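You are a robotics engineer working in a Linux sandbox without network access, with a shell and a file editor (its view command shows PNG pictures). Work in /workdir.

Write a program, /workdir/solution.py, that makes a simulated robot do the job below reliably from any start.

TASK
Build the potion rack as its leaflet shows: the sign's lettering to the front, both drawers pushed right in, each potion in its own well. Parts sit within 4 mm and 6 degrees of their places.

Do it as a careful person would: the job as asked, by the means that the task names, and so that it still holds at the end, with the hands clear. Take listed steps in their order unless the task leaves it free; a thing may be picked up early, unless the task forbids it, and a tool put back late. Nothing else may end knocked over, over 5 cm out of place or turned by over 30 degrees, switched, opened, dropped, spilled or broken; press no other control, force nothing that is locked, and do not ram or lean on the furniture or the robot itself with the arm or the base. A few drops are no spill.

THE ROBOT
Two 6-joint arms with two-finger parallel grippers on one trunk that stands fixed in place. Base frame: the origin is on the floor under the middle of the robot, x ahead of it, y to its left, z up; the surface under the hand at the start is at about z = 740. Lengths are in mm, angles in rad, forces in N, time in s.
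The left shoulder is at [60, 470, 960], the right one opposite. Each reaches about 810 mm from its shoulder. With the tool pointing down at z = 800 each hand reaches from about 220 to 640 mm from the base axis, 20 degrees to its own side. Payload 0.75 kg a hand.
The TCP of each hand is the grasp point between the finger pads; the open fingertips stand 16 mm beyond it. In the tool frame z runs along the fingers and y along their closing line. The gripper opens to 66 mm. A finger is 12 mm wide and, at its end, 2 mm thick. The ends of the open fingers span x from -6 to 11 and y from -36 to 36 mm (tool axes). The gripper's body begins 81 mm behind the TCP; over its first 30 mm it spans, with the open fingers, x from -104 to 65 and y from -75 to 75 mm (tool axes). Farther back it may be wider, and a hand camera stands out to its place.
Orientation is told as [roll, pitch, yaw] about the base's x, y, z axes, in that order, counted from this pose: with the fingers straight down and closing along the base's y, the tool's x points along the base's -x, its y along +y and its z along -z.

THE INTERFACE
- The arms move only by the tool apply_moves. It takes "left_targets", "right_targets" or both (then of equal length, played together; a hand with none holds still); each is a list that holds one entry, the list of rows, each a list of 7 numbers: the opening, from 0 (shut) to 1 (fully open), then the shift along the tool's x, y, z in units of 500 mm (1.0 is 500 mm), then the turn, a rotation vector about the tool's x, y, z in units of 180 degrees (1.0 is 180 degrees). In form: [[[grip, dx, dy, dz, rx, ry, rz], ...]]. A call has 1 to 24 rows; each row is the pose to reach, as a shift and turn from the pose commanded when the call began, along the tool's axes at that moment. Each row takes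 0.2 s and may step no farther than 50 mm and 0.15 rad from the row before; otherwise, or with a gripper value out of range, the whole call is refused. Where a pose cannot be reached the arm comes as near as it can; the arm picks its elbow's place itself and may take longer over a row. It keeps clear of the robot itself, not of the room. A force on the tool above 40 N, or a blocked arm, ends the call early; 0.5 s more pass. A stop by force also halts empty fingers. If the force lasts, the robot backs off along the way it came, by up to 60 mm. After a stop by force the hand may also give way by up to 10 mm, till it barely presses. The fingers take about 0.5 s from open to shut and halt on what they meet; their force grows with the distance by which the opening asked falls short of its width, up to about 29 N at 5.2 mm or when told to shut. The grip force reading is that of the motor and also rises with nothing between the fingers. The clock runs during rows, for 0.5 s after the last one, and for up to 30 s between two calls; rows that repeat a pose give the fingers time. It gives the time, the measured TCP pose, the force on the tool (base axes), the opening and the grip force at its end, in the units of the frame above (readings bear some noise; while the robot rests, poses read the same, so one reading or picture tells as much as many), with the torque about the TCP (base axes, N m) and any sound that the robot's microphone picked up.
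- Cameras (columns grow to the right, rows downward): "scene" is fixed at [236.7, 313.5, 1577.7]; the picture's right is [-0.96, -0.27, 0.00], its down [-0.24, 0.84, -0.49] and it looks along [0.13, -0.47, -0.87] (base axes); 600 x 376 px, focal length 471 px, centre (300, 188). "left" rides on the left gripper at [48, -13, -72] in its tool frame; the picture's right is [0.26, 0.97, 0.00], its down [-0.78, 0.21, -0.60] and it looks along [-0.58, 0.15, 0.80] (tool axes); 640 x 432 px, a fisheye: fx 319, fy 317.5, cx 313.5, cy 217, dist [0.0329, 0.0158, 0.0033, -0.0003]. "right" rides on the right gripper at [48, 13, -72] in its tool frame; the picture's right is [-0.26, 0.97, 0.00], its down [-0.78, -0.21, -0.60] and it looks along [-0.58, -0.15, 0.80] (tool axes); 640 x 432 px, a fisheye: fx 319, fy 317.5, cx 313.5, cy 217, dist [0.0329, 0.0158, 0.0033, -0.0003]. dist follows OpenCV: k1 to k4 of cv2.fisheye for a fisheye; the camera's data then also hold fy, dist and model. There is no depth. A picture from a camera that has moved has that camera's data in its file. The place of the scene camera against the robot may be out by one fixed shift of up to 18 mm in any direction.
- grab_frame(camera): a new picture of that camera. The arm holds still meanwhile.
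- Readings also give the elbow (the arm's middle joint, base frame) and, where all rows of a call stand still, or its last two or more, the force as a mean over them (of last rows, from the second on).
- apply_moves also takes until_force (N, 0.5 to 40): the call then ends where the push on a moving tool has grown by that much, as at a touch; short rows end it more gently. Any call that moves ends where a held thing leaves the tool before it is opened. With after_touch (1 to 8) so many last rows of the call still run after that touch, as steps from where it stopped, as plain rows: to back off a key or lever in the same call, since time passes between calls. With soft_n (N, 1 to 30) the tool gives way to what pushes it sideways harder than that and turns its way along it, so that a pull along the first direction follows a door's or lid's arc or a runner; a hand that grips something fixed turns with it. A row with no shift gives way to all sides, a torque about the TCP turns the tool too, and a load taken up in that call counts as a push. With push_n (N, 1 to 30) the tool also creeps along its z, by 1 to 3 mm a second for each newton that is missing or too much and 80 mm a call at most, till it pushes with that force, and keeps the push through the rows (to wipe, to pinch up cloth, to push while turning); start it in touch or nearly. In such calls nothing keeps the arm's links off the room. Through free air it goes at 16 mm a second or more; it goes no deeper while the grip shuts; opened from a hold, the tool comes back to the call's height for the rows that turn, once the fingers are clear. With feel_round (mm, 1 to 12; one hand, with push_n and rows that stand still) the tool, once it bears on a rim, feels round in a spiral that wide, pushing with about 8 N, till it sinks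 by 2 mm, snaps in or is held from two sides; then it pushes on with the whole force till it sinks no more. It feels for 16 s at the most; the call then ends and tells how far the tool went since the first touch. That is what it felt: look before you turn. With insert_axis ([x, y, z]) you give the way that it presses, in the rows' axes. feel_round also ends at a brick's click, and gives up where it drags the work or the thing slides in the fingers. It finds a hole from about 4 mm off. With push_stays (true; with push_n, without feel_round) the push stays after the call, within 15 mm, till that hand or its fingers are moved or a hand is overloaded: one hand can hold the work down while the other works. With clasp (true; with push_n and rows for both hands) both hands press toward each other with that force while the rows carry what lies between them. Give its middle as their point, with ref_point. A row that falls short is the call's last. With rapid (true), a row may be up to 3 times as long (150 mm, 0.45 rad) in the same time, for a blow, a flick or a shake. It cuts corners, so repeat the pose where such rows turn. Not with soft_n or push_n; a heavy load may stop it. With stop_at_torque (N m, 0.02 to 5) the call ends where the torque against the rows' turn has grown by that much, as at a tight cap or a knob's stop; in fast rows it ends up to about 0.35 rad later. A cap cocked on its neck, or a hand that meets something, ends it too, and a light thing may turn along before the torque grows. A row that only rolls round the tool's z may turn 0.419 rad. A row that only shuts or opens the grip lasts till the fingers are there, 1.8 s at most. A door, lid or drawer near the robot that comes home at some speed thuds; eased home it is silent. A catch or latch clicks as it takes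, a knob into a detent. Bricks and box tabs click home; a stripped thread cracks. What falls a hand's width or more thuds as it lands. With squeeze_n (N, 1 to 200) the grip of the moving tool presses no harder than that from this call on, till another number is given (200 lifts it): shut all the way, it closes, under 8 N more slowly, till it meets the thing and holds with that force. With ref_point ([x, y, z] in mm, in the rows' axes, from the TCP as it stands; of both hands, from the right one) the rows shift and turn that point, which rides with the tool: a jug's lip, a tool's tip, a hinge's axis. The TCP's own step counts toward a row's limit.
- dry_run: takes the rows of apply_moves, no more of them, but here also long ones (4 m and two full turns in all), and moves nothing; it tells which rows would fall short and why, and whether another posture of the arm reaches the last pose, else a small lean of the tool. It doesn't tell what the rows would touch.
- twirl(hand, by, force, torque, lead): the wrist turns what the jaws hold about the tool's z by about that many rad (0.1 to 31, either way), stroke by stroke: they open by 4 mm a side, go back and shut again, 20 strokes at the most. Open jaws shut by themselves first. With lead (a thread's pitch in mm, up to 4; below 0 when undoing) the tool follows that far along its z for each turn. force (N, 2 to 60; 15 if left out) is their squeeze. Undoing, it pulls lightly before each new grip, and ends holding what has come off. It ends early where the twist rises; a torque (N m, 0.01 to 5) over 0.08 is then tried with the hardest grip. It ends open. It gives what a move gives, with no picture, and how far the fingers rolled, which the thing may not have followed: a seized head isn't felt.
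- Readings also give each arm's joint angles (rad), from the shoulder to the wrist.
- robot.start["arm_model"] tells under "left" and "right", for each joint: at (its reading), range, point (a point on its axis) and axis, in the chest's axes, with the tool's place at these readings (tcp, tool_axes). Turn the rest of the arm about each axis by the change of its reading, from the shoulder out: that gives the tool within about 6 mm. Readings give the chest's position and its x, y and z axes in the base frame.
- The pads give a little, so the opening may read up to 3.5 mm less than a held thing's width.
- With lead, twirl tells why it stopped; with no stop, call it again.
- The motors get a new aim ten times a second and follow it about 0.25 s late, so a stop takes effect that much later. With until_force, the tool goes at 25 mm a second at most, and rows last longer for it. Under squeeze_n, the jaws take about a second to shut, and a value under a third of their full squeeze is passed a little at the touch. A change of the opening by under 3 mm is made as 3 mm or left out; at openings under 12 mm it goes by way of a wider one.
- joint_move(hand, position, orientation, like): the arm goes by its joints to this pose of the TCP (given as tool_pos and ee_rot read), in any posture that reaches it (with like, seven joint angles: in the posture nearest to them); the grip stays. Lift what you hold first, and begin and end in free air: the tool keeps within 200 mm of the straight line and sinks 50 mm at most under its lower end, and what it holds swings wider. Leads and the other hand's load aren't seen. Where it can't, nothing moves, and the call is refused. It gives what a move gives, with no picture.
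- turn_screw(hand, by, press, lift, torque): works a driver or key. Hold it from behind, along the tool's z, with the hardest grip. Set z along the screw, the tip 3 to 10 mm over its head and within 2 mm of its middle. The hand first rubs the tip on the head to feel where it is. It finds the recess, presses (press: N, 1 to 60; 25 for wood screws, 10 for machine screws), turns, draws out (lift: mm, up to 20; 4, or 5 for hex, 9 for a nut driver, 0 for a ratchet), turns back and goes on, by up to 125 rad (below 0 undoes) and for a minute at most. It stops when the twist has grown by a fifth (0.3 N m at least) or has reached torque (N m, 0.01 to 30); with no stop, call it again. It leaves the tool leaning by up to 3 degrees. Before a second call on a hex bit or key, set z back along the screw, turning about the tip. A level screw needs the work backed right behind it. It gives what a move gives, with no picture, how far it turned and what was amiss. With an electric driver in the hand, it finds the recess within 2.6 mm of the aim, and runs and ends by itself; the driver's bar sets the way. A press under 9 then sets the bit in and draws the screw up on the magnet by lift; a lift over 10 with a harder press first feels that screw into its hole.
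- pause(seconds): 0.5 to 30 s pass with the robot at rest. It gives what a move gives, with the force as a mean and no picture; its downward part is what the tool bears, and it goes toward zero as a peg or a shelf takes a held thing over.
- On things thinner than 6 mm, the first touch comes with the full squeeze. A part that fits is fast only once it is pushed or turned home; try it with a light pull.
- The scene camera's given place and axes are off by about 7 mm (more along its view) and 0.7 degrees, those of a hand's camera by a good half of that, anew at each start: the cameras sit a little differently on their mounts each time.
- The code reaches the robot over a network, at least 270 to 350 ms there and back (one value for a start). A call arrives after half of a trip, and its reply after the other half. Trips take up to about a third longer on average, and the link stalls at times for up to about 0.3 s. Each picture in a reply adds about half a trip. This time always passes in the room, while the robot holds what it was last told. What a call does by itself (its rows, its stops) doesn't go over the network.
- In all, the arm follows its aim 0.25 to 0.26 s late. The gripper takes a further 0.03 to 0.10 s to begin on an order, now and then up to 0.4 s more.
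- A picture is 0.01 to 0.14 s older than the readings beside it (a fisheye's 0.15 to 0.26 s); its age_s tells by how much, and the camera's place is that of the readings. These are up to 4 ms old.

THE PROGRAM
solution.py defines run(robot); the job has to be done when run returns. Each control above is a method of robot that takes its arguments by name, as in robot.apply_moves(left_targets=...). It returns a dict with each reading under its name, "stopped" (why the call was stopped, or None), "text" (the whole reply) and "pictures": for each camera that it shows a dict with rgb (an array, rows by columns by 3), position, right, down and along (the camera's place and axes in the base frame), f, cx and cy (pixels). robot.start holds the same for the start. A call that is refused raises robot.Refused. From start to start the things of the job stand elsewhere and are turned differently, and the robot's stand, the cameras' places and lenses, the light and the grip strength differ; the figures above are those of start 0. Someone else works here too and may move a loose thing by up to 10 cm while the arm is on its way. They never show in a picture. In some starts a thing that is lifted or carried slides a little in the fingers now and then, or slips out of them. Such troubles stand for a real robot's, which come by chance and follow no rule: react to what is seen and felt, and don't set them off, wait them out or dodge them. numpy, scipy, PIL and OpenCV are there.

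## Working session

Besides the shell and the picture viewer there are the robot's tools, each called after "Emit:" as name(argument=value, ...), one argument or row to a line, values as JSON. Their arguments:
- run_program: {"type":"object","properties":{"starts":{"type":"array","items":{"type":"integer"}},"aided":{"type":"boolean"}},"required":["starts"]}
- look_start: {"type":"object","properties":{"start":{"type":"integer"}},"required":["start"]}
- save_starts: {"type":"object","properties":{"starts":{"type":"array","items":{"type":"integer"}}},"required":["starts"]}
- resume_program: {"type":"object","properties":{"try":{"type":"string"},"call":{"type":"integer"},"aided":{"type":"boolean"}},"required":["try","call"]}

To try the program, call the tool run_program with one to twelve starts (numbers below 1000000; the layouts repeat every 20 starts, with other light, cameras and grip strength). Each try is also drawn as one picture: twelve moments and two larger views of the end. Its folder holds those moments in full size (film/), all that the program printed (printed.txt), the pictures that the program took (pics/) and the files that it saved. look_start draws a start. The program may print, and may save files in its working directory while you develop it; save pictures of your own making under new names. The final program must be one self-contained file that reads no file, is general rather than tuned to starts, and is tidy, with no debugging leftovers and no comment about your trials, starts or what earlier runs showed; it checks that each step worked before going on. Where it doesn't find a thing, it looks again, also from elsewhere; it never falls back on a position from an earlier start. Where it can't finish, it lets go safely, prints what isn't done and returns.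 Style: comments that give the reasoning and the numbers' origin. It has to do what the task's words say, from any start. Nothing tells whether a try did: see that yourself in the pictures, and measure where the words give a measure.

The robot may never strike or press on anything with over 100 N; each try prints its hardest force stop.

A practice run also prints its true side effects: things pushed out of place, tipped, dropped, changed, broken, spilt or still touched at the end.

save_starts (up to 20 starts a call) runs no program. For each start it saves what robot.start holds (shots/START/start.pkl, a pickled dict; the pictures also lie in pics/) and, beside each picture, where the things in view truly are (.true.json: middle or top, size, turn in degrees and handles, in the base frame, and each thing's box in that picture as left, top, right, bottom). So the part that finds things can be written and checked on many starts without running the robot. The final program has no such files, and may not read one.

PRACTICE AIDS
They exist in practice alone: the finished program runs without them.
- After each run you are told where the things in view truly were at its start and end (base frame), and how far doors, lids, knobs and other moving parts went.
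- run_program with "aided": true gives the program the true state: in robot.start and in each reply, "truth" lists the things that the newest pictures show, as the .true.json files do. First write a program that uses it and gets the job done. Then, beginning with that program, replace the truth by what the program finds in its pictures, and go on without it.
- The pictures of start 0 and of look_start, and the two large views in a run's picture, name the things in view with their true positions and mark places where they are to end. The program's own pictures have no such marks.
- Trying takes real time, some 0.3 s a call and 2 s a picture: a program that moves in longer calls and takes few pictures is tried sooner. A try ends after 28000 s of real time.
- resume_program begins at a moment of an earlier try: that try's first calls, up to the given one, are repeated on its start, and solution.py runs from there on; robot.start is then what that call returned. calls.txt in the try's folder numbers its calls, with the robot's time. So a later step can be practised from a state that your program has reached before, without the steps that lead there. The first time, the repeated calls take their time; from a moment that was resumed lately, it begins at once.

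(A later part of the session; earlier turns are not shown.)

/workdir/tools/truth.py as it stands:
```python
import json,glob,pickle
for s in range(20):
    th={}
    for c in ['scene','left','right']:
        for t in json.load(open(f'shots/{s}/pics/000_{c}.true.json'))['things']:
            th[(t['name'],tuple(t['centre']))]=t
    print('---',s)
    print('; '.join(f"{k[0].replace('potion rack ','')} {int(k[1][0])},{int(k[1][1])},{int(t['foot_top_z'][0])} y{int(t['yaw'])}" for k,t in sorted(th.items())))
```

View /workdir/tmp/a.png

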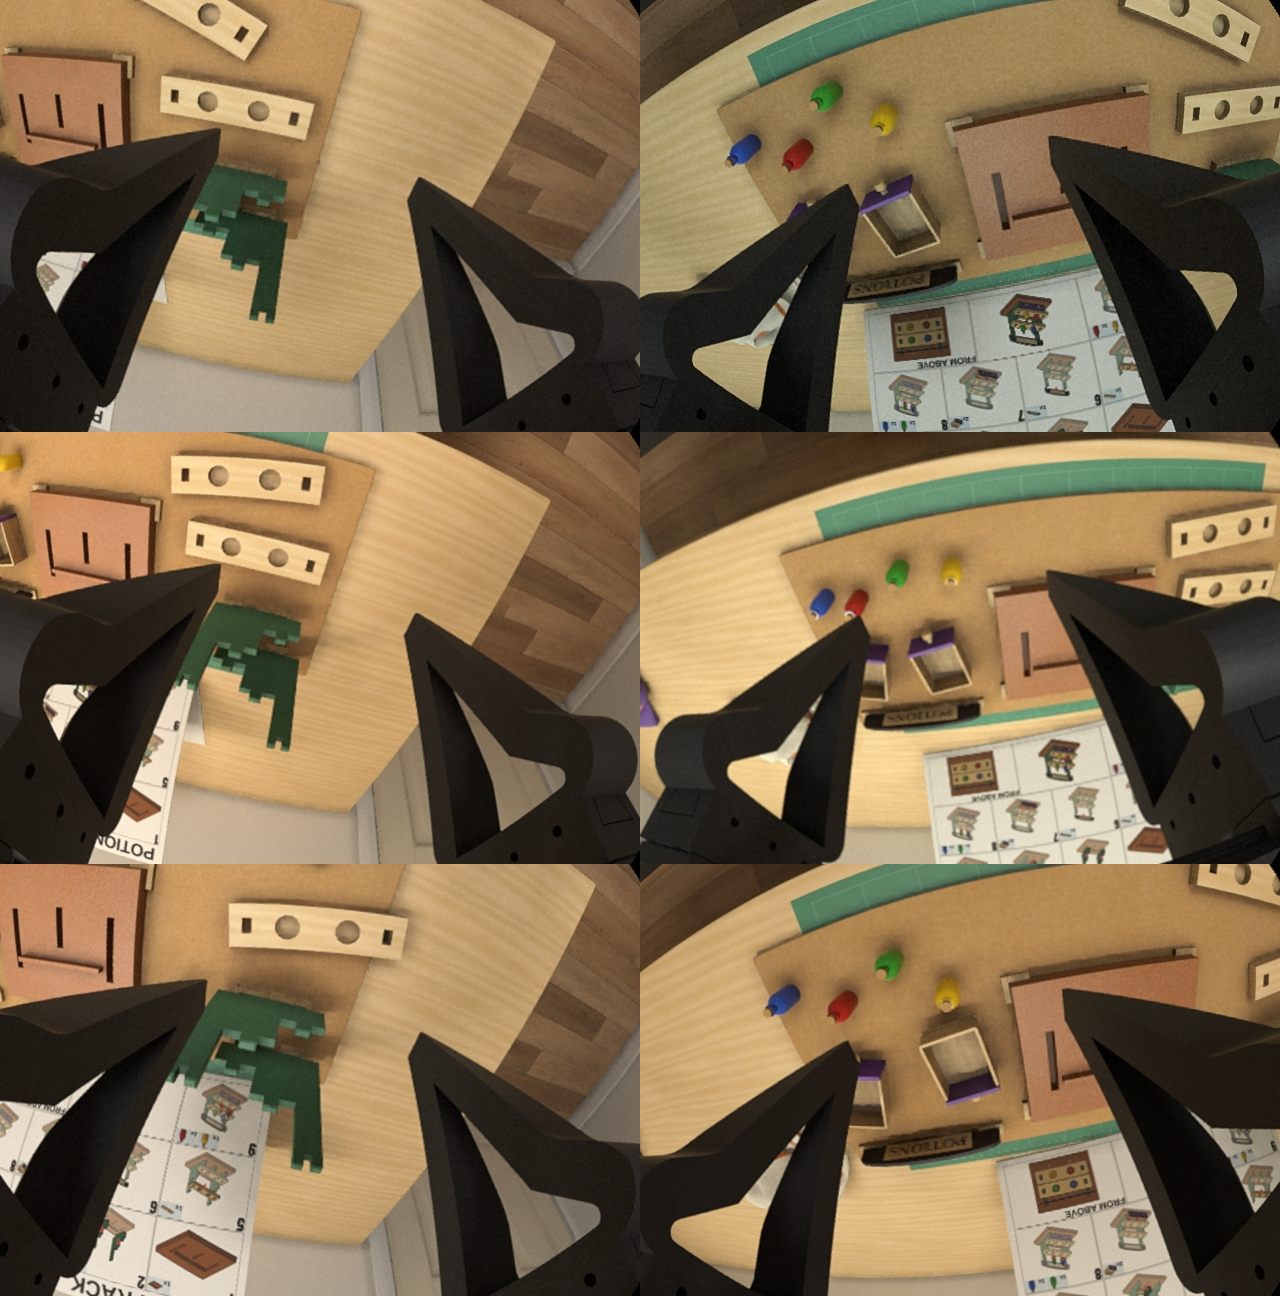

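```bash
cd /workdir; cat > tools/xlib.py <<'E'
import numpy as np, time, pickle
from scipy.spatial.transform import Rotation as Rot
R0=np.diag([-1.,1,-1])
def rpy2R(r): return Rot.from_euler('xyz',r).as_matrix()@R0
def R2rpy(R): return Rot.from_matrix(R@R0).as_euler('xyz')
def show(r,h):
    print(h,'t',r['time_s'],r[h+'_tool_pos'],r[h+'_ee_rot'],'F',r[h+'_wrist_force'],'w',r[h+'_width'],r['stopped'],list(r.get('pictures',{}).keys()))
E
cat tools/xlib.py > solution.py; cat >> solution.py <<'E'
def run(robot):
    T={t['name']:t for t in robot.start['truth']}
    print(robot.start['truth'])
    px,py,_=T['potion rack plinth']['centre']
    def jm(h,p,o,pic=True):
        t=time.time()
        try:
            r=robot.joint_move(hand=h,position=[float(v) for v in p],orientation=[float(v) for v in o])
        except robot.Refused as e:
            print('refused',p,o,e); return
        print('goal',p,o); show(r,h)
        if pic:
            g=robot.grab_frame(camera=h)
        print(time.time()-t)
        return r
    r=jm('left',[330,400,1050],[0,0,0],False)
    print(r['text'])
    for y in (-90,60,200):
        jm('right',[520,y,1000],[0,-0.5,0])
        jm('right',[560,y,920],[0,-0.6,0])
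    jm('right',[480,py,950],[0,0,0])
    jm('right',[px,py,860],[0,0,0])
    jm('right',[px,py,860],[0,0.5,0])
    jm('right',[px,py-200,860],[0,0,0])
    jm('right',[px+30,py-222,820],[0,-0.3,0])
    jm('right',[330,-300,1000],[0,0,0],False)
    jm('left',[px-80,py+240,900],[0,0,0])
    jm('left',[px-50,py+240,880],[0,-0.4,0])
    jm('left',[px-150,py+220,840],[0,0.3,0])
    jm('left',[px-50,py+140,880],[0,0,0])
    t=time.time()
    r=robot.apply_moves(left_targets=[[[0.5,0,0,-0.05,0,0,0]]])
    print(time.time()-t)
    print(r['text']); print(r.keys())
    t=time.time()
    print(robot.dry_run(left_targets=[[[0.5,0,0,-0.05,0,0,0],[0.5,-1,0,-0.05,0,0,0]]]))
    print(time.time()-t)
    robot.grab_frame(camera='scene')
E
```

```text
(no output)
```

Emit:
run_program(
  starts=[11],
  aided=true,
)

```text
start 11: the program ran to its end; ended at 27 s after 29 calls; force stops 0; side effects: none; picture: runs/003_start11/film.png
truly, at the start (base frame, mm): stepped side middle [518.0, 226.0, 831.0], turned 0.0 degrees; bottle tread middle [376.0, 207.0, 756.0], turned 81.0 degrees; herb drawer middle [422.0, -201.0, 766.0], turned -80.0 degrees; stepped side middle [458.0, 214.0, 831.0], turned -180.0 degrees; bottle tread middle [300.0, 195.0, 756.0], turned -90.0 degrees; herb drawer middle [422.0, -298.0, 766.0], turned -105.0 degrees; drawer divider middle [488.0, 118.0, 773.0], turned -90.0 degrees; potions sign middle [521.0, -252.0, 769.0], turned -90.0 degrees; red potion middle [330.0, -289.0, 774.0], turned -102.0 degrees; yellow potion middle [328.0, -165.0, 774.0], turned -90.0 degrees; blue potion middle [303.0, -333.0, 774.0], turned -90.0 degrees; green potion middle [317.0, -210.0, 774.0], turned 57.0 degrees; potion rack plinth middle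 [428.0, -30.0, 764.0], turned -90.0 degrees; potion rack board middle [403.0, -30.0, 750.0], turned -90.0 degrees; potion rack leaflet middle [700.0, 52.0, 873.0], turned -90.0 degrees
truly, at the end (base frame, mm): stepped side middle [518.0, 226.0, 831.0], turned 0.0 degrees; bottle tread middle [376.0, 207.0, 756.0], turned 81.0 degrees; herb drawer middle [422.0, -201.0, 766.0], turned -80.0 degrees; stepped side middle [458.0, 214.0, 831.0], turned -180.0 degrees; bottle tread middle [300.0, 195.0, 756.0], turned -90.0 degrees; herb drawer middle [422.0, -298.0, 766.0], turned -105.0 degrees; drawer divider middle [488.0, 118.0, 773.0], turned -90.0 degrees; potions sign middle [521.0, -252.0, 769.0], turned -90.0 degrees; red potion middle [330.0, -289.0, 774.0], turned -102.0 degrees; yellow potion middle [328.0, -165.0, 774.0], turned -90.0 degrees; blue potion middle [303.0, -333.0, 774.0], turned -90.0 degrees; green potion middle [317.0, -210.0, 774.0], turned 57.0 degrees; potion rack plinth middle [428.0, -30.0, 764.0], turned -90.0 degrees; potion rack board middle [403.0, -30.0, 750.0], turned -90.0 degrees; potion rack leaflet middle [700.0, 52.0, 873.0], turned -90.0 degrees; tea towel middle [548.0, -503.0, 760.0], its own corners [[541.0, -636.0, 741.0], [607.0, -521.0, 742.0], [491.0, -398.0, 741.0], [520.0, -588.0, 759.0]], 23% lying open
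epped side', 'centre': [518.0, 226.0, 831.0], 'size': [8.0, 112.0, 164.0], 'yaw': 0.0, 'tilt': 0, 'foot_top_z': [749.0, 913.0]}, {'name': 'bottle tread', 'centre': [376.0, 207.0, 756.0], 'size': [166.0, 42.0, 14.0], 'yaw': 81.0, 'tilt': 0, 'foot_top_z': [749.0, 763.0]}, {'name': 'herb drawer', 'centre': [422.0, -201.0, 766.0], 'size': [57.0, 85.0, 34.0], 'yaw': -80.0, 'tilt': 0, 'foot_top_z': [749.0, 783.0]}, {'name': 'stepped side', 'centre': [458.0, 214.0, 831.0], 'size': [8.0, 112.0, 164.0], 'yaw': -180.0, 'tilt': 0, 'foot_top_z': [749.0, 913.0]}, {'name': 'bottle tread', 'centre': [300.0, 195.0, 756.0], 'size': [166.0, 42.0, 14.0], 'yaw': -90.0, 'tilt': 0, 'foot_top_z': [749.0, 763.0]}, {'name': 'herb drawer', 'centre': [422.0, -298.0, 766.0], 'size': [57.0, 85.0, 34.0], 'yaw': -105.0, 'tilt': 0, 'foot_top_z': [749.0, 783.0]}, {'name': 'drawer divider', 'centre': [488.0, 118.0, 773.0], 'size': [8.0, 70.0, 49.0], 'yaw': -90.0, 'tilt': 0, 'foot_top_z': [749.0, 798.0]}, {'name': 'potions sign', 'centre': [521.0, -252.0, 769.0], 'size': [176.0, 6.0, 40.0], 'yaw': -90.0, 'tilt': 0, 'foot_top_z': [749.0, 789.0]}, {'name': 'red potion', 'centre': [330.0, -289.0, 774.0], 'size': [22.0, 22.0, 50.0], 'yaw': -102.0, 'tilt': 0, 'foot_top_z': [749.0, 799.0]}, {'name': 'yellow potion', 'centre': [328.0, -165.0, 774.0], 'size': [22.0, 22.0, 50.0], 'yaw': -90.0, 'tilt': 0, 'foot_top_z': [749.0, 799.0]}, {'name': 'blue potion', 'centre': [303.0, -333.0, 774.0], 'size': [22.0, 22.0, 50.0], 'yaw': -90.0, 'tilt': 0, 'foot_top_z': [749.0, 799.0]}, {'name': 'green potion', 'centre': [317.0, -210.0, 774.0], 'size': [22.0, 22.0, 50.0], 'yaw': 57.0, 'tilt': 0, 'foot_top_z': [749.0, 799.0]}, {'name': 'potion rack plinth', 'centre': [428.0, -30.0, 764.0], 'size': [190.0, 160.0, 30.0], 'yaw': -90.0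, 'tilt': 0, 'foot_top_z': [749.0, 779.0]}, {'name': 'potion rack board', 'centre': [403.0, -30.0, 750.0], 'size': [660.0, 300.0, 21.0], 'yaw': -90.0, 'tilt': 0, 'foot_top_z': [740.0, 761.0]}, {'name': 'potion rack leaflet', 'centre': [700.0, 52.0, 873.0], 'size': [420.0, 193.0, 265.0], 'yaw': -90.0, 'tilt': 0, 'foot_top_z': [740.0, 1005.0]}, {'name': 'tea towel', 'centre': [548.0, -503.0, 760.0], 'corners': [[472.0, -602.0, 759.0], [612.0, -607.0, 748.0], [619.0, -434.0, 758.0], [502.0, -370.0, 741.0]], 'top_z': 816.0, 'own_corners': [[541.0, -636.0, 741.0], [607.0, -521.0, 742.0], [491.0, -398.0, 741.0], [520.0, -588.0, 759.0]], 'lies_open': 0.23}], 'pictures': {}}
0.1815652847290039
```

```bash
cd /workdir; ls -R runs/003_start11; cut -c1-400 runs/003_start11/printed.txt; cat runs/003_start11/calls.txt | cut -c1-200
```

```text
runs/003_start11:
calls.txt
film
film.png
pics
printed.txt
solution.py

runs/003_start11/film:
00_0s.png
01_5s.png
02_5s.png
03_12s.png
04_12s.png
05_18s.png
06_18s.png
07_25s.png
08_25s.png
09_27s.png
10_27s.png
11_27s.png

runs/003_start11/pics:
000_left.json
000_left.png
000_right.json
000_right.png
000_scene.json
000_scene.png
003_right.json
003_right.png
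005_right.json
005_right.png
013_right.json
013_right.png
017_right.json
017_right.png
019_right.json
019_right.png
023_left.json
023_left.png
025_left.json
025_left.png
027_left.json
027_left.png
030_left.json
030_left.png
033_scene.json
033_scene.png
[{'name': 'stepped side', 'centre': [518.0, 226.0, 831.0], 'size': [8.0, 112.0, 164.0], 'yaw': 0.0, 'tilt': 0, 'foot_top_z': [749.0, 913.0]}, {'name': 'bottle tread', 'centre': [376.0, 207.0, 756.0], 'size': [166.0, 42.0, 14.0], 'yaw': 81.0, 'tilt': 0, 'foot_top_z': [749.0, 763.0]}, {'name': 'herb drawer', 'centre': [422.0, -201.0, 766.0], 'size': [57.0, 85.0, 34.0], 'yaw': -80.0, 'tilt': 0, 'foot
goal [330, 400, 1050] [0, 0, 0]
left t 1.5 [334.3, 397.3, 1043.2] [0.005, 0.021, -0.002] F [3.2, -1.5, 0.3] w 66.0 None []
0.4672720432281494
time_s: 1.5
left_tool_pos: [334.3, 397.3, 1043.2]
left_ee_rot: [0.005, 0.021, -0.002]
left_wrist_force: [3.2, -1.5, 0.3]
left_moment: [-0.06, -0.08, 0.03]
left_width: 66.0
left_finger_force: 0.0
left_joint angles: [0.258, -0.232, 0.0, 1.88, 0.0, 1.517, 0.257]
left_elbow: [49.1, 473.1, 1266.0]
right_tool_pos: [285.7, -48.4, 1036.4]
right_ee_rot: [-0.012, 0.007, 0.0]
right_wrist_force: [0.5, 0.9, 1.3]
right_moment: [-0.08, 0.05, -0.03]
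right_width: 66.0
right_finger_force: 0.0
right_joint angles: [1.079, 0.445, 0.0, 1.023, 0.0, 1.689, 1.077]
right_elbow: [146.0, -309.0, 1205.0]
chest position: [0.2, 0.2, 960.0]
chest axes: [[1.0, 0.0001, 0.0], [-0.0001, 1.0, 0.0], [0.0, 0.0, 1.0]]
goal [520, -90, 1000] [0, -0.5, 0]
right t 3.0 [515.8, -90.8, 989.8] [-0.018, -0.473, 0.004] F [-4.7, -4.6, -1.5] w 66.0 None []
1.4257981777191162
goal [560, -90, 920] [0, -0.6, 0]
right t 4.9 [557.5, -88.8, 916.1] [-0.009, -0.587, 0.005] F [1.0, 0.5, 1.6] w 66.0 None []
1.2492468357086182
refused [520, 60, 1000] [0, -0.5, 0] it found no way there; nothing moved
refused [560, 60, 920] [0, -0.6, 0] it found no way there; nothing moved
refused [520, 200, 1000] [0, -0.5, 0] it found no way there; nothing moved
refused [560, 200, 920] [0, -0.6, 0] it found no way there; nothing moved
refused [480, -30.0, 950] [0, 0, 0] it found no way there; nothing moved
goal [428.0, -30.0, 860] [0, 0, 0]
right t 8.9 [427.5, -34.1, 852.0] [-0.018, 0.007, -0.004] F [-4.8, -5.6, -0.8] w 66.0 None []
1.437821388244629
refused [428.0, -30.0, 860] [0, 0.5, 0] it found no way there; nothing moved
goal [428.0, -230.0, 860] [0, 0, 0]
right t 11.8 [423.8, -231.0, 842.7] [-0.024, 0.033, 0.0] F [3.8, 2.5, -0.7] w 66.0 None []
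1.6174712181091309
goal [458.0, -252.0, 820] [0, -0.3, 0]
right t 13.9 [452.8, -254.4, 803.5] [-0.024, -0.265, 0.009] F [2.9, 2.7, -1.3] w 66.0 None []
1.3159370422363281
goal [330, -300, 1000] [0, 0, 0]
right t 16.4 [332.1, -298.7, 991.1] [-0.016, 0.016, 0.002] F [2.8, 1.7, 0.4] w 66.0 None []
0.6496009826660156
goal [348.0, 210.0, 900] [0, 0, 0]
left t 18.0 [344.3, 215.8, 896.3] [0.014, 0.016, -0.002] F [-2.7, 2.4, 0.2] w 66.0 None []
1.5843548774719238
goal [378.0, 210.0, 880] [0, -0.4, 0]
left t 20.2 [376.1, 212.5, 866.0] [0.03, -0.373, -0.009] F [1.8, -2.8, -2.1] w 66.0 None []
1.4015934467315674
goal [278.0, 190.0, 840] [0, 0.3, 0]
left t 22.6 [275.4, 192.8, 836.1] [0.012, 0.3, -0.001] F [-2.3, 1.9, 1.0] w 66.0 None []
1.3444621562957764
goal [378.0, 110.0, 880] [0, 0, 0]
left t 24.6 [375.2, 114.1, 874.0] [0.007, 0.014, 0.0] F [-3.6, 3.8, 0.9] w 66.0 None []
1.5617477893829346
0.40926623344421387
time_s: 26.2
left_tool_pos: [374.5, 114.3, 884.0]
left_ee_rot: [0.032, 0.026, 0.0]
left_wrist_force: [-0.4, 0.4, -1.8]
left_moment: [-0.07, -0.02, 0.02]
left_width: 33.0
left_finger_force: 0.1
left_joint angles: [0.846, 0.527, 0.0, 1.403, 0.0, 1.253, 0.846]
left_elbow: [193.9, 317.9, 1189.0]
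right_tool_pos: [330.1, -299.9, 991.1]
right_ee_rot: [-0.018, 0.021, 0.002]
right_wrist_force: [0.4, 1.9, 0.2]
right_moment: [0.01, -0.07, -0.01]
right_width: 66.0
right_finger_force: 0.1
right_joint angles: [0.564, -0.086, 0.0, 1.904, -0.003, 1.351, 0.562]
right_elbow: [88.0, -452.1, 1263.8]
left joints allow a turn about the tool's z of: [3.84, -2.094]
chest position: [0.2, 0.2, 960.0]
chest axes: [[1.0, 0.0, 0.0], [0.0, 1.0, 0.0], [0.0, 0.0, 1.0]]
dict_keys(['stopped', 'text', 'time_s', 'left_tool_pos', 'left_ee_rot', 'left_wrist_force', 'left_moment', 'left_width', 'left_finger_force', 'left_joint angles', 'left_elbow', 'right_tool_pos', 'right_ee_rot', 'right_wrist_force', 'right_moment', 'right_width', 'right_finger_force', 'right_joint angles', 'right_elbow', "left joints allow a turn about the tool's z of", 'chest position', 'chest axe
{'stopped': None, 'text': 'left hand would fall short: row 2 (row 2: the arm is stretched; short by 361.0 mm and 0.0 rad; no clear posture reaches the last pose from here)', 'left hand would fall short': 'row 2 (row 2: the arm is stretched; short by 361.0 mm and 0.0 rad; no clear posture reaches the last pose from here)', 'truth': [{'name': 'stepped side', 'centre': [518.0, 226.0, 831.0], 'size': 
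0.1815652847290039
1 1.5 s joint_move
2 3.0 s joint_move
3 3.4 s grab_frame
4 4.9 s joint_move
5 5.2 s grab_frame
6 8.9 s joint_move
7 9.2 s grab_frame
8 11.8 s joint_move
9 12.2 s grab_frame
10 13.9 s joint_move
11 14.3 s grab_frame
12 16.4 s joint_move
13 18.0 s joint_move
14 18.5 s grab_frame
15 20.2 s joint_move
16 20.5 s grab_frame
17 22.6 s joint_move
18 22.9 s grab_frame
19 24.6 s joint_move
20 25.0 s grab_frame
21 26.2 s apply_moves
22 26.6 s dry_run
23 27.0 s grab_frame
```

View /workdir/runs/003_start11/film.png

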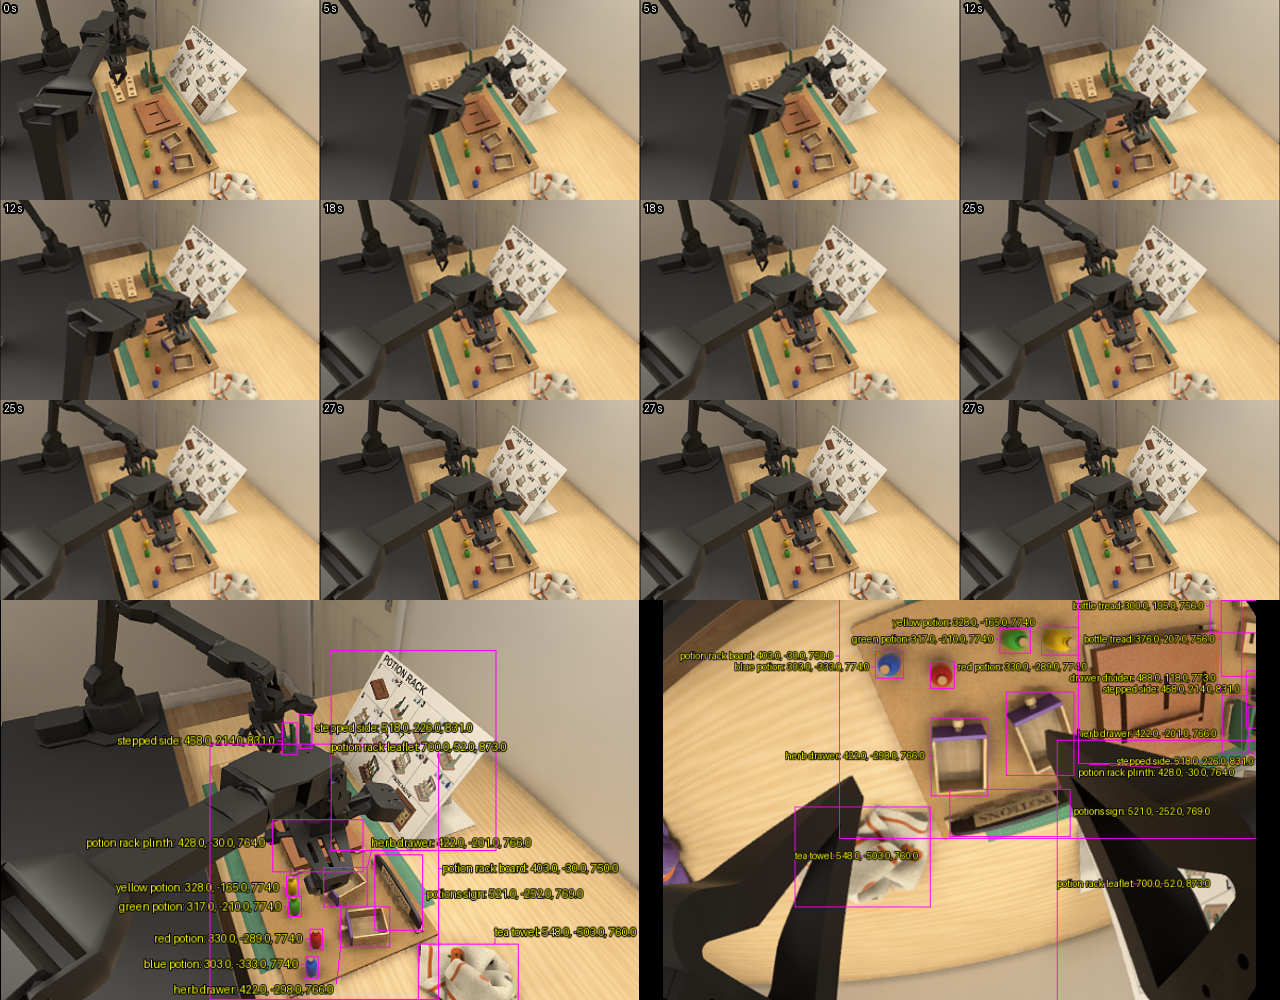

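```bash
cd /workdir; cat > tools/mont.py <<'E'
import sys,cv2,numpy as np
# mont.py out cols scale rot files...
out,cols,scale,rot=sys.argv[1],int(sys.argv[2]),float(sys.argv[3]),int(sys.argv[4])
ims=[]
for f in sys.argv[5:]:
    im=cv2.imread(f)
    if rot and 'scene' not in f: im=im[::-1,::-1].copy()
    im=cv2.resize(im,None,fx=scale,fy=scale,interpolation=cv2.INTER_CUBIC if scale>1 else cv2.INTER_AREA)
    cv2.putText(im,f.split('/')[-1][:-4],(4,14),0,0.5,(0,255,255),1)
    ims.append(im)
H=max(i.shape[0] for i in ims);W=max(i.shape[1] for i in ims)
ims=[np.pad(i,((0,H-i.shape[0]),(0,W-i.shape[1]),(0,0))) for i in ims]
while len(ims)%cols: ims.append(ims[0]*0)
cv2.imwrite(out,np.vstack([np.hstack(ims[i:i+cols]) for i in range(0,len(ims),cols)]))
E
P=runs/003_start11/pics; python3 tools/mont.py tmp/a.png 2 1 1 $P/003_right.png $P/005_right.png $P/013_right.png $P/017_right.png $P/019_right.png $P/023_left.png;  python3 tools/mont.py tmp/b.png 2 1 1 $P/025_left.png $P/027_left.png $P/030_left.png
```

```text
(no output)
```

View /workdir/tmp/a.png

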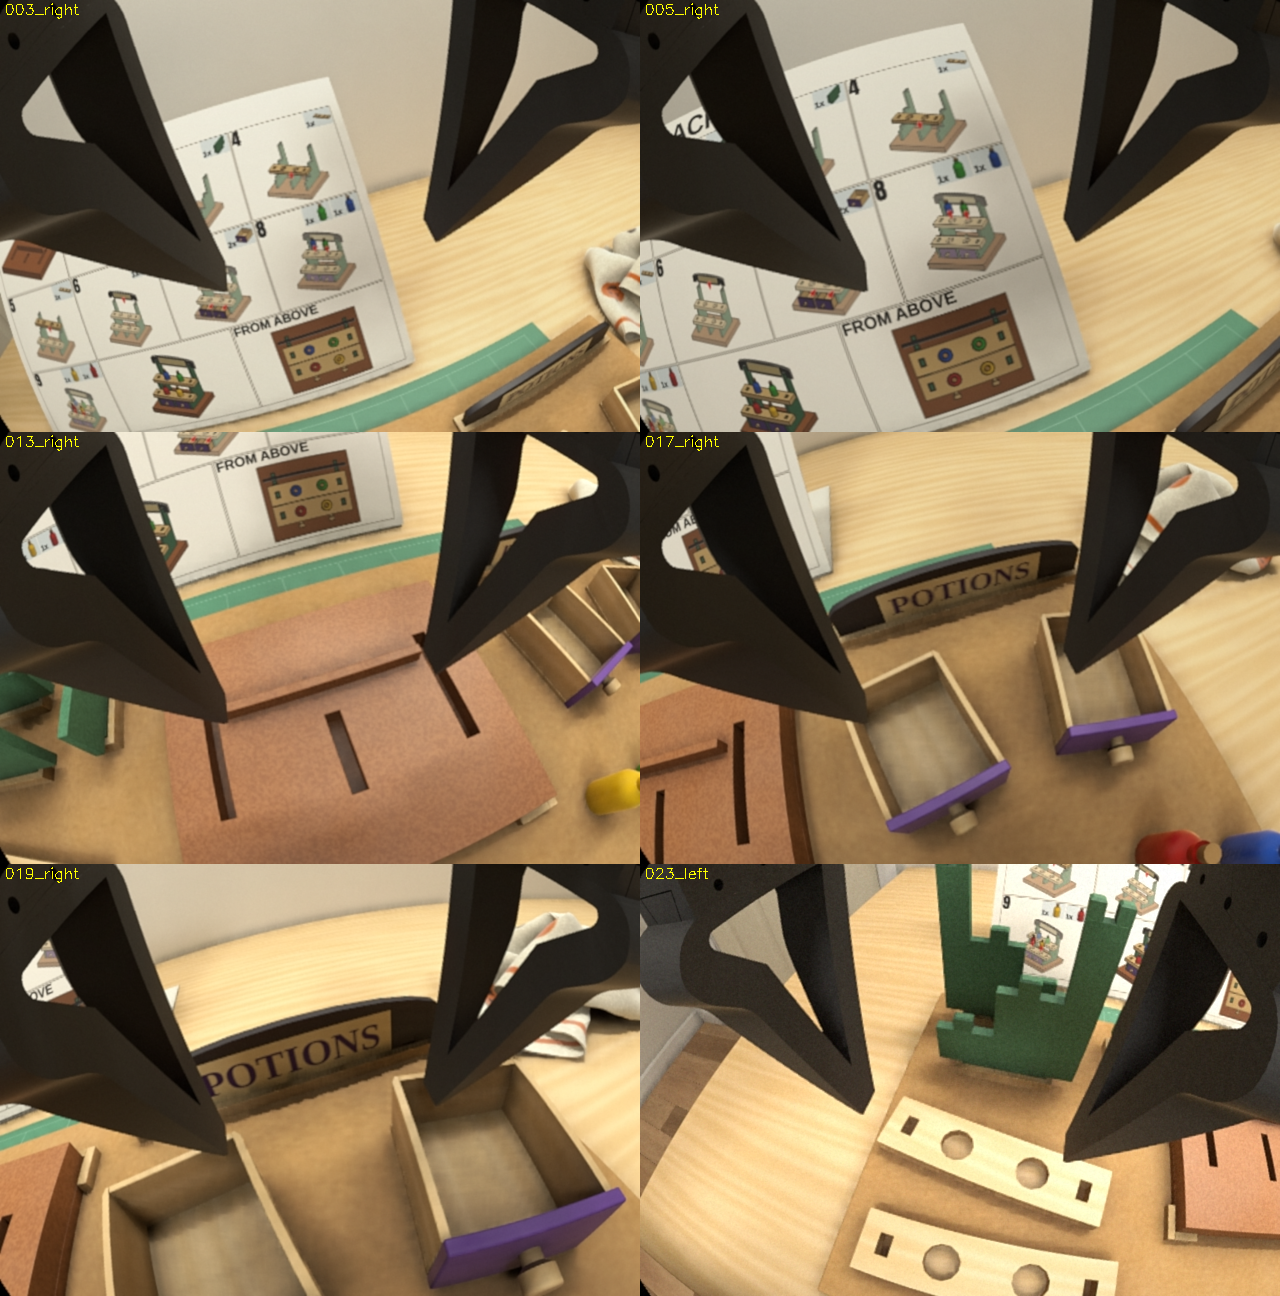

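View /workdir/tmp/b.png

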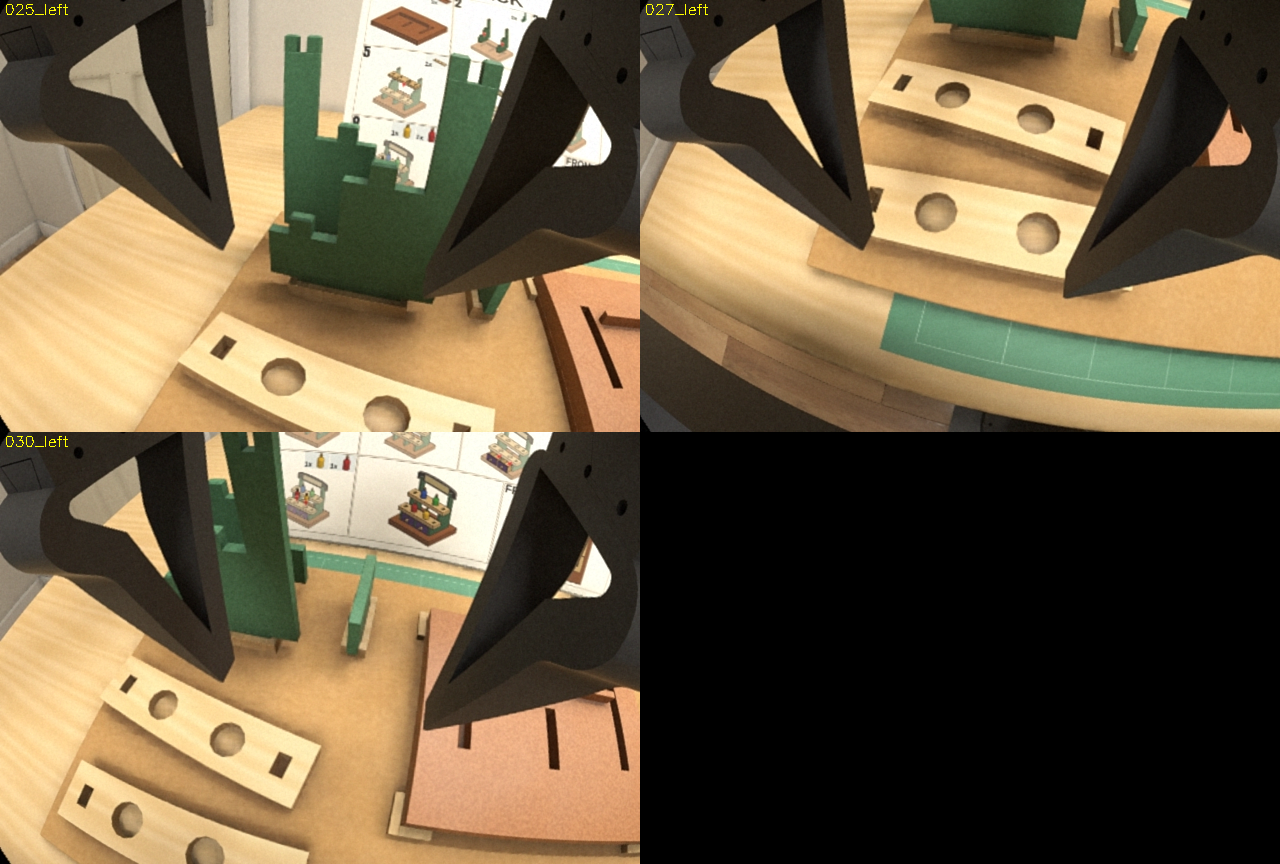

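```bash
cd /workdir
cat > tools/xlib.py <<'E'
import numpy as np, time, pickle
from scipy.spatial.transform import Rotation as Rot
R0=np.diag([-1.,1,-1])
def rpy2R(r): return Rot.from_euler('xyz',r).as_matrix()@R0
def R2rpy(R): return Rot.from_matrix(R@R0).as_euler('xyz')
def pose(p=(0,0,0),R=np.eye(3)):
    T=np.eye(4);T[:3,:3]=R;T[:3,3]=p;return T
def inv(T): return pose(-T[:3,:3].T@T[:3,3],T[:3,:3].T)
def rv(v): return Rot.from_rotvec(v).as_matrix()
def lg(R): return Rot.from_matrix(R).as_rotvec()
def Rz(a): return rv([0,0,a])
def Ry(a): return rv([0,a,0])
def Rx(a): return rv([a,0,0])
SG={'left':-1,'right':1}
SH={'left':np.array([60,470,960.]),'right':np.array([60,-470,960.])}
L1=np.hypot(300,60);A1=np.arctan2(60,300);L2=300.;L3=199.8
LIM=np.array([[-3.054,3.054],[-1.815,1.2217],[0.035,3.1067],[-3.054,3.054],[-1.8326,2.199],[-3.054,3.054]])
def fk(h,q):
    s=SG[h]
    A=Rz(s*q[0]); B=A@Ry(q[1]+q[2])
    W=SH[h]+A@Ry(q[1]+A1)@[0,0,L1]+B@[0,0,L2]
    R=B@Rz(-s*q[3])@Ry(q[4])@Rz(s*q[5])
    return pose(W+R[:,2]*L3,R)
def ik(h,T):
    s=SG[h];d=T[:3,3]-L3*T[:3,2]-SH[h];r=np.hypot(d[0],d[1]);D=np.linalg.norm(d)
    c=(D*D-L1*L1-L2*L2)/(2*L1*L2)
    if abs(c)>1: return None
    e=np.arccos(c);a=np.arctan2(r,d[2])-np.arctan2(L2*np.sin(e),L1+L2*c)
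    hd=np.arctan2(d[1],d[0])
    M=(Rz(hd)@Ry(a+e)).T@T[:3,:3]
    return np.array([s*hd,a-A1,e+A1,-s*np.arctan2(M[1,2],M[0,2]),np.arccos(np.clip(M[2,2],-1,1)),s*np.arctan2(M[2,1],-M[2,0])])
def rq(r,h): return np.delete(np.array(r[h+'_joint angles']),2)
def rT(r,h): return pose(r[h+'_tool_pos'],rpy2R(r[h+'_ee_rot']))
def camT(p):
    M=np.c_[p['right'],p['down'],p['along']];u,_,v=np.linalg.svd(M);return pose(p['position'],u@v)
def show(r,h):
    print(h,'t',r['time_s'],r[h+'_tool_pos'],r[h+'_ee_rot'],'F',r[h+'_wrist_force'],'w',r[h+'_width'],r['stopped'])
E
cat > tmp/t.py <<'E'
import sys; sys.path.insert(0,'tools')
from xlib import *
np.set_printoptions(precision=4,suppress=True,linewidth=150)
for s in (0,5,9):
    d=pickle.load(open(f'shots/{s}/start.pkl','rb'))
    for h in ('left','right'):
        T=rT(d,h);q=rq(d,h);E=inv(fk(h,q))@T
        print(h,E[:3,3],lg(E[:3,:3]),ik(h,T)-q)
        C=inv(T)@camT(d['pictures'][h]);print('   cam',C[:3,3],C[:3,:3].T.ravel())
E
python3 tmp/t.py
```

```text
left [ 1.3668 -0.0634 -0.1729] [ 0.0031  0.005  -0.0011] [-0.0001 -0.0025  0.0032 -0.0059 -0.0001  0.0007]
   cam [ 48.4252 -12.6901 -72.2577] [ 0.257   0.9664 -0.0019 -0.7752  0.205  -0.5975 -0.577   0.155   0.8019]
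right [-0.4635 -0.6855  0.0246] [ 0.0043 -0.0032  0.001 ] [0.0006 0.0001 0.     0.0052 0.0012 0.0016]
   cam [ 48.7308  13.3077 -71.808 ] [-0.2562  0.9666 -0.0026 -0.7761 -0.2074 -0.5956 -0.5762 -0.1506  0.8033]
left [ 0.2604 -0.0251  0.3234] [ 0.0005 -0.0008  0.    ] [ 0.0002 -0.0014  0.0027 -0.0003 -0.0023  0.0001]
   cam [ 48.7286 -12.9821 -72.6556] [ 0.2557  0.9668 -0.0009 -0.7761  0.2047 -0.5965 -0.5764  0.1532  0.8026]
right [-0.1924 -0.1991 -0.5084] [-0.0007 -0.0014  0.001 ] [-0.0003 -0.0012  0.0003  0.0008 -0.0005  0.0006]
   cam [ 49.1761  11.9106 -71.5929] [-0.2553  0.9669 -0.0012 -0.7758 -0.2055 -0.5966 -0.5771 -0.1514  0.8025]
left [ 0.316   0.2317 -0.1019] [ 0.0001 -0.0016 -0.001 ] [-0.     -0.0023  0.0027  0.0005 -0.0019  0.0011]
   cam [ 48.2551 -12.6096 -72.6197] [ 0.2548  0.967   0.0005 -0.7758  0.2047 -0.5969 -0.5773  0.1517  0.8023]
right [ 0.1934 -0.2267  0.1905] [ 0.002  -0.0007 -0.    ] [ 0.0008 -0.0001  0.0009  0.0018  0.0005  0.0008]
   cam [ 48.4434  13.6617 -71.6463] [-0.2577  0.9662 -0.0009 -0.7753 -0.2073 -0.5966 -0.5766 -0.1531  0.8025]
```

```bash
cd /workdir; cat >> tools/xlib.py <<'E'
def camtool(h):
    s=SG[h];M=np.array([[-s*0.256,0.9667,-0.001],[-0.7757,-s*0.2058,-0.5966],[-0.5768,-s*0.153,0.8024]]).T
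    u,_,v=np.linalg.svd(M);return pose([48.5,s*12.9,-72.1],u@v)
LOG=[]
class X:
    def __init__(s,robot):
        s.r=robot;s.last=robot.start;s.cmd={h:rT(robot.start,h) for h in SG};s.g={'left':1.,'right':1.};s.pics=[]
    def jm(s,h,T):
        q=ik(h,T)
        if q is None: print('no ik',T[:3,3]);return False
        try: r=s.r.joint_move(hand=h,position=T[:3,3].tolist(),orientation=R2rpy(T[:3,:3]).tolist(),like=np.insert(q,2,0).tolist())
        except s.r.Refused as e: print('refused',T[:3,3],q,e);return False
        s.cmd[h]=T;s.note(r,h);return True
    def note(s,r,h):
        s.last=r;LOG.append(dict(h=h,cmd=s.cmd[h],r={k:v for k,v in r.items() if k not in('pictures','text','truth')}))
        if r['stopped']: print('STOP',r['stopped'])
    def rows(s,h,Ts,g=None,**kw):
        if g is not None: s.g[h]=g
        rows=[]
        for T in Ts:
            D=inv(s.cmd[h])@T;rows.append([s.g[h],*(D[:3,3]/500),*(lg(D[:3,:3])/np.pi)])
        r=s.r.apply_moves(**{h+'_targets':[[list(map(float,x)) for x in rows]]},**kw)
        s.cmd[h]=Ts[-1];s.note(r,h);return r
    def lin(s,h,T,g=None,step=30,hold=0,**kw):
        A=s.cmd[h];w=lg(A[:3,:3].T@T[:3,:3]);d=T[:3,3]-A[:3,3]
        n=int(max(np.linalg.norm(d)/step,np.linalg.norm(w)/0.12))+1
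        Ts=[pose(A[:3,3]+d*k/n,A[:3,:3]@rv(w*k/n)) for k in range(1,n+1)]+[T]*hold
        for i in range(0,len(Ts),24): r=s.rows(h,Ts[i:i+24],g,**kw)
        return r
    def pic(s,h,tag=''):
        r=s.r.grab_frame(camera=h);p=r['pictures'][h]
        s.pics.append(dict(h=h,tag=tag,p=p,cmd=dict(s.cmd),truth=r.get('truth'),r={k:v for k,v in s.last.items() if k not in('pictures','text','truth')}))
    def save(s): pickle.dump(dict(pics=s.pics,log=LOG,truth=s.r.start.get('truth')),open('data.pkl','wb'))
def P(x,y,z,r=0,p=0,w=0): return pose([x,y,z],Rz(np.radians(w))@Ry(np.radians(p))@Rx(np.radians(r))@R0)
E
cat tools/xlib.py > solution.py; cat >> solution.py <<'E'
def run(robot):
    x=X(robot)
    def v(h,T,tag=''):
        if x.jm(h,T):
            x.rows(h,[T]*2); x.pic(h,tag)
    x.jm('right',P(300,-300,1000))
    # leaflet
    for y in (190,100): 
        for z,xx in ((950,640),(870,600)):
            v('left',P(xx-60,y,1030,0,-30,-10)); v('left',P(xx,y,z+30,0,-35,-15),'leaf') if z>900 else None
    x.jm('left',P(400,200,1030))
    # parts
    v('left',P(430,215,930,0,0,0),'sides')
    v('left',P(440,120,900,0,-15,10),'sides')
    v('left',P(400,215,860,0,-25,0),'sides')
    v('left',P(395,190,810,0,-20,0),'sides')
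    v('left',P(330,200,820,0,15,0),'treads')
    v('left',P(380,200,830,0,30,0),'treads')
    v('left',P(450,60,830,0,-10,60),'div')
    x.jm('left',P(400,200,1030))
    v('left',P(490,340,900,0,-10,-80),'sides')
    v('left',P(490,330,830,0,-20,-80),'sides')
    x.jm('left',P(400,340,1030))
    # gripper views
    x.jm('left',P(340,90,980))
    for T in (P(340,-120,980,0,-45,90),P(340,-120,1080,0,-45,90)):
        v('right',T,'grip')
    for w in (90,-90):
        x.jm('left',P(340,90,980,0,0,w))
        for T in (P(340,-120,980,0,-45,90),P(340,-120,1080,0,-45,90)):
            v('right',T,'grip')
    x.jm('left',P(330,330,1030))
    v('right',P(400,-30,850,0,15,0),'plinth')
    v('right',P(430,-90,840,0,15,70),'plinth')
    v('right',P(440,-30,815,0,10,0),'plinth')
    v('right',P(390,-60,830,0,-15,20),'plinth')
    v('right',P(460,-250,850,0,-15,0),'sign')
    v('right',P(470,-200,825,0,-25,10),'sign')
    v('right',P(420,-250,850,0,20,0),'drawers')
    v('right',P(410,-260,830,0,0,80),'drawers')
    v('right',P(280,-200,830,0,-15,0),'potions')
    x.jm('right',P(400,-150,950))
    # friction
    h='right';T0=x.cmd[h];q0=ik(h,T0)
    LOG.append('fric')
    for d in ([1,0,0],[0,1,0],[0,0,1]):
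        for k in list(range(3,16,3))+list(range(12,-16,-3))+[-10,-5,0]:
            x.rows(h,[pose(T0[:3,3]+np.array(d)*k,T0[:3,:3])])
    for d in ([1,0,0],[0,1,0],[0,0,1]):
        for k in (1,2,3,4,3,2,1,0,-1,-2,-3,-4,-2,0):
            x.rows(h,[pose(T0[:3,3],rv(np.array(d)*k*0.015)@T0[:3,:3])])
    x.save()
E
```

```text
(no output)
```

Emit:
run_program(
  starts=[11],
)

```text
start 11: the program ran to its end; ended at 223 s after 189 calls; force stops 0; side effects: none; picture: runs/004_start11/film.png
truly, at the start (base frame, mm): stepped side middle [518.0, 226.0, 831.0], turned 0.0 degrees; bottle tread middle [376.0, 207.0, 756.0], turned 81.0 degrees; herb drawer middle [422.0, -201.0, 766.0], turned -80.0 degrees; stepped side middle [458.0, 214.0, 831.0], turned -180.0 degrees; bottle tread middle [300.0, 195.0, 756.0], turned -90.0 degrees; herb drawer middle [422.0, -298.0, 766.0], turned -105.0 degrees; drawer divider middle [488.0, 118.0, 773.0], turned -90.0 degrees; potions sign middle [521.0, -252.0, 769.0], turned -90.0 degrees; red potion middle [330.0, -289.0, 774.0], turned -102.0 degrees; yellow potion middle [328.0, -165.0, 774.0], turned -90.0 degrees; blue potion middle [303.0, -333.0, 774.0], turned -90.0 degrees; green potion middle [317.0, -210.0, 774.0], turned 57.0 degrees; potion rack plinth middle [428.0, -30.0, 764.0], turned -90.0 degrees; potion rack board middle [403.0, -30.0, 750.0], turned -90.0 degrees; potion rack leaflet middle [700.0, 52.0, 873.0], turned -90.0 degrees
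truly, at the end (base frame, mm): stepped side middle [518.0, 226.0, 831.0], turned 0.0 degrees; bottle tread middle [376.0, 207.0, 756.0], turned 81.0 degrees; herb drawer middle [422.0, -201.0, 766.0], turned -80.0 degrees; stepped side middle [449.0, 206.0, 834.0], turned 180.0 degrees; bottle tread middle [300.0, 195.0, 756.0], turned -90.0 degrees; herb drawer middle [422.0, -298.0, 766.0], turned -105.0 degrees; drawer divider middle [488.0, 118.0, 773.0], turned -90.0 degrees; potions sign middle [521.0, -252.0, 769.0], turned -90.0 degrees; red potion middle [330.0, -289.0, 774.0], turned -102.0 degrees; yellow potion middle [328.0, -165.0, 774.0], turned -90.0 degrees; blue potion middle [303.0, -333.0, 774.0], turned -90.0 degrees; green potion middle [317.0, -210.0, 774.0], turned 57.0 degrees; potion rack plinth middle [428.0, -30.0, 764.0], turned -90.0 degrees; potion rack board middle [403.0, -30.0, 750.0], turned -90.0 degrees; potion rack leaflet middle [700.0, 52.0, 873.0], turned -90.0 degrees; tea towel middle [548.0, -503.0, 760.0], its own corners [[541.0, -636.0, 741.0], [607.0, -521.0, 742.0], [491.0, -398.0, 741.0], [520.0, -588.0, 759.0]], 23% lying open
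no ik [640. 100. 980.]
no ik [440. -30. 815.]
```

```bash
cd /workdir; ls runs/004_start11 runs/004_start11/pics/*.png | tr '\n' ' ' | sed 's/runs.004_start11.pics.//g'; F=($(ls runs/004_start11/pics/*.png | grep -v 000_)); python3 tools/mont.py tmp/a.png 2 1.3 1 ${F[@]:0:4};  python3 tools/mont.py tmp/b.png 3 1 1 ${F[@]:5:9};  python3 tools/mont.py tmp/c.png 3 1 1 ${F[@]:14:6}; python3 tools/mont.py tmp/d.png 3 1 1 ${F[@]:20:9}
```

```text
000_left.png 000_right.png 000_scene.png 004_left.png 008_left.png 012_left.png 015_left.png 019_left.png 024_left.png 027_left.png 031_left.png 034_left.png 038_left.png 041_left.png 045_left.png 050_left.png 053_left.png 060_right.png 063_right.png 068_right.png 072_right.png 077_right.png 080_right.png 085_right.png 089_right.png 093_right.png 096_right.png 100_right.png 103_right.png 107_right.png 110_right.png  runs/004_start11: calls.txt data.pkl film film.png pics printed.txt solution.py 
```

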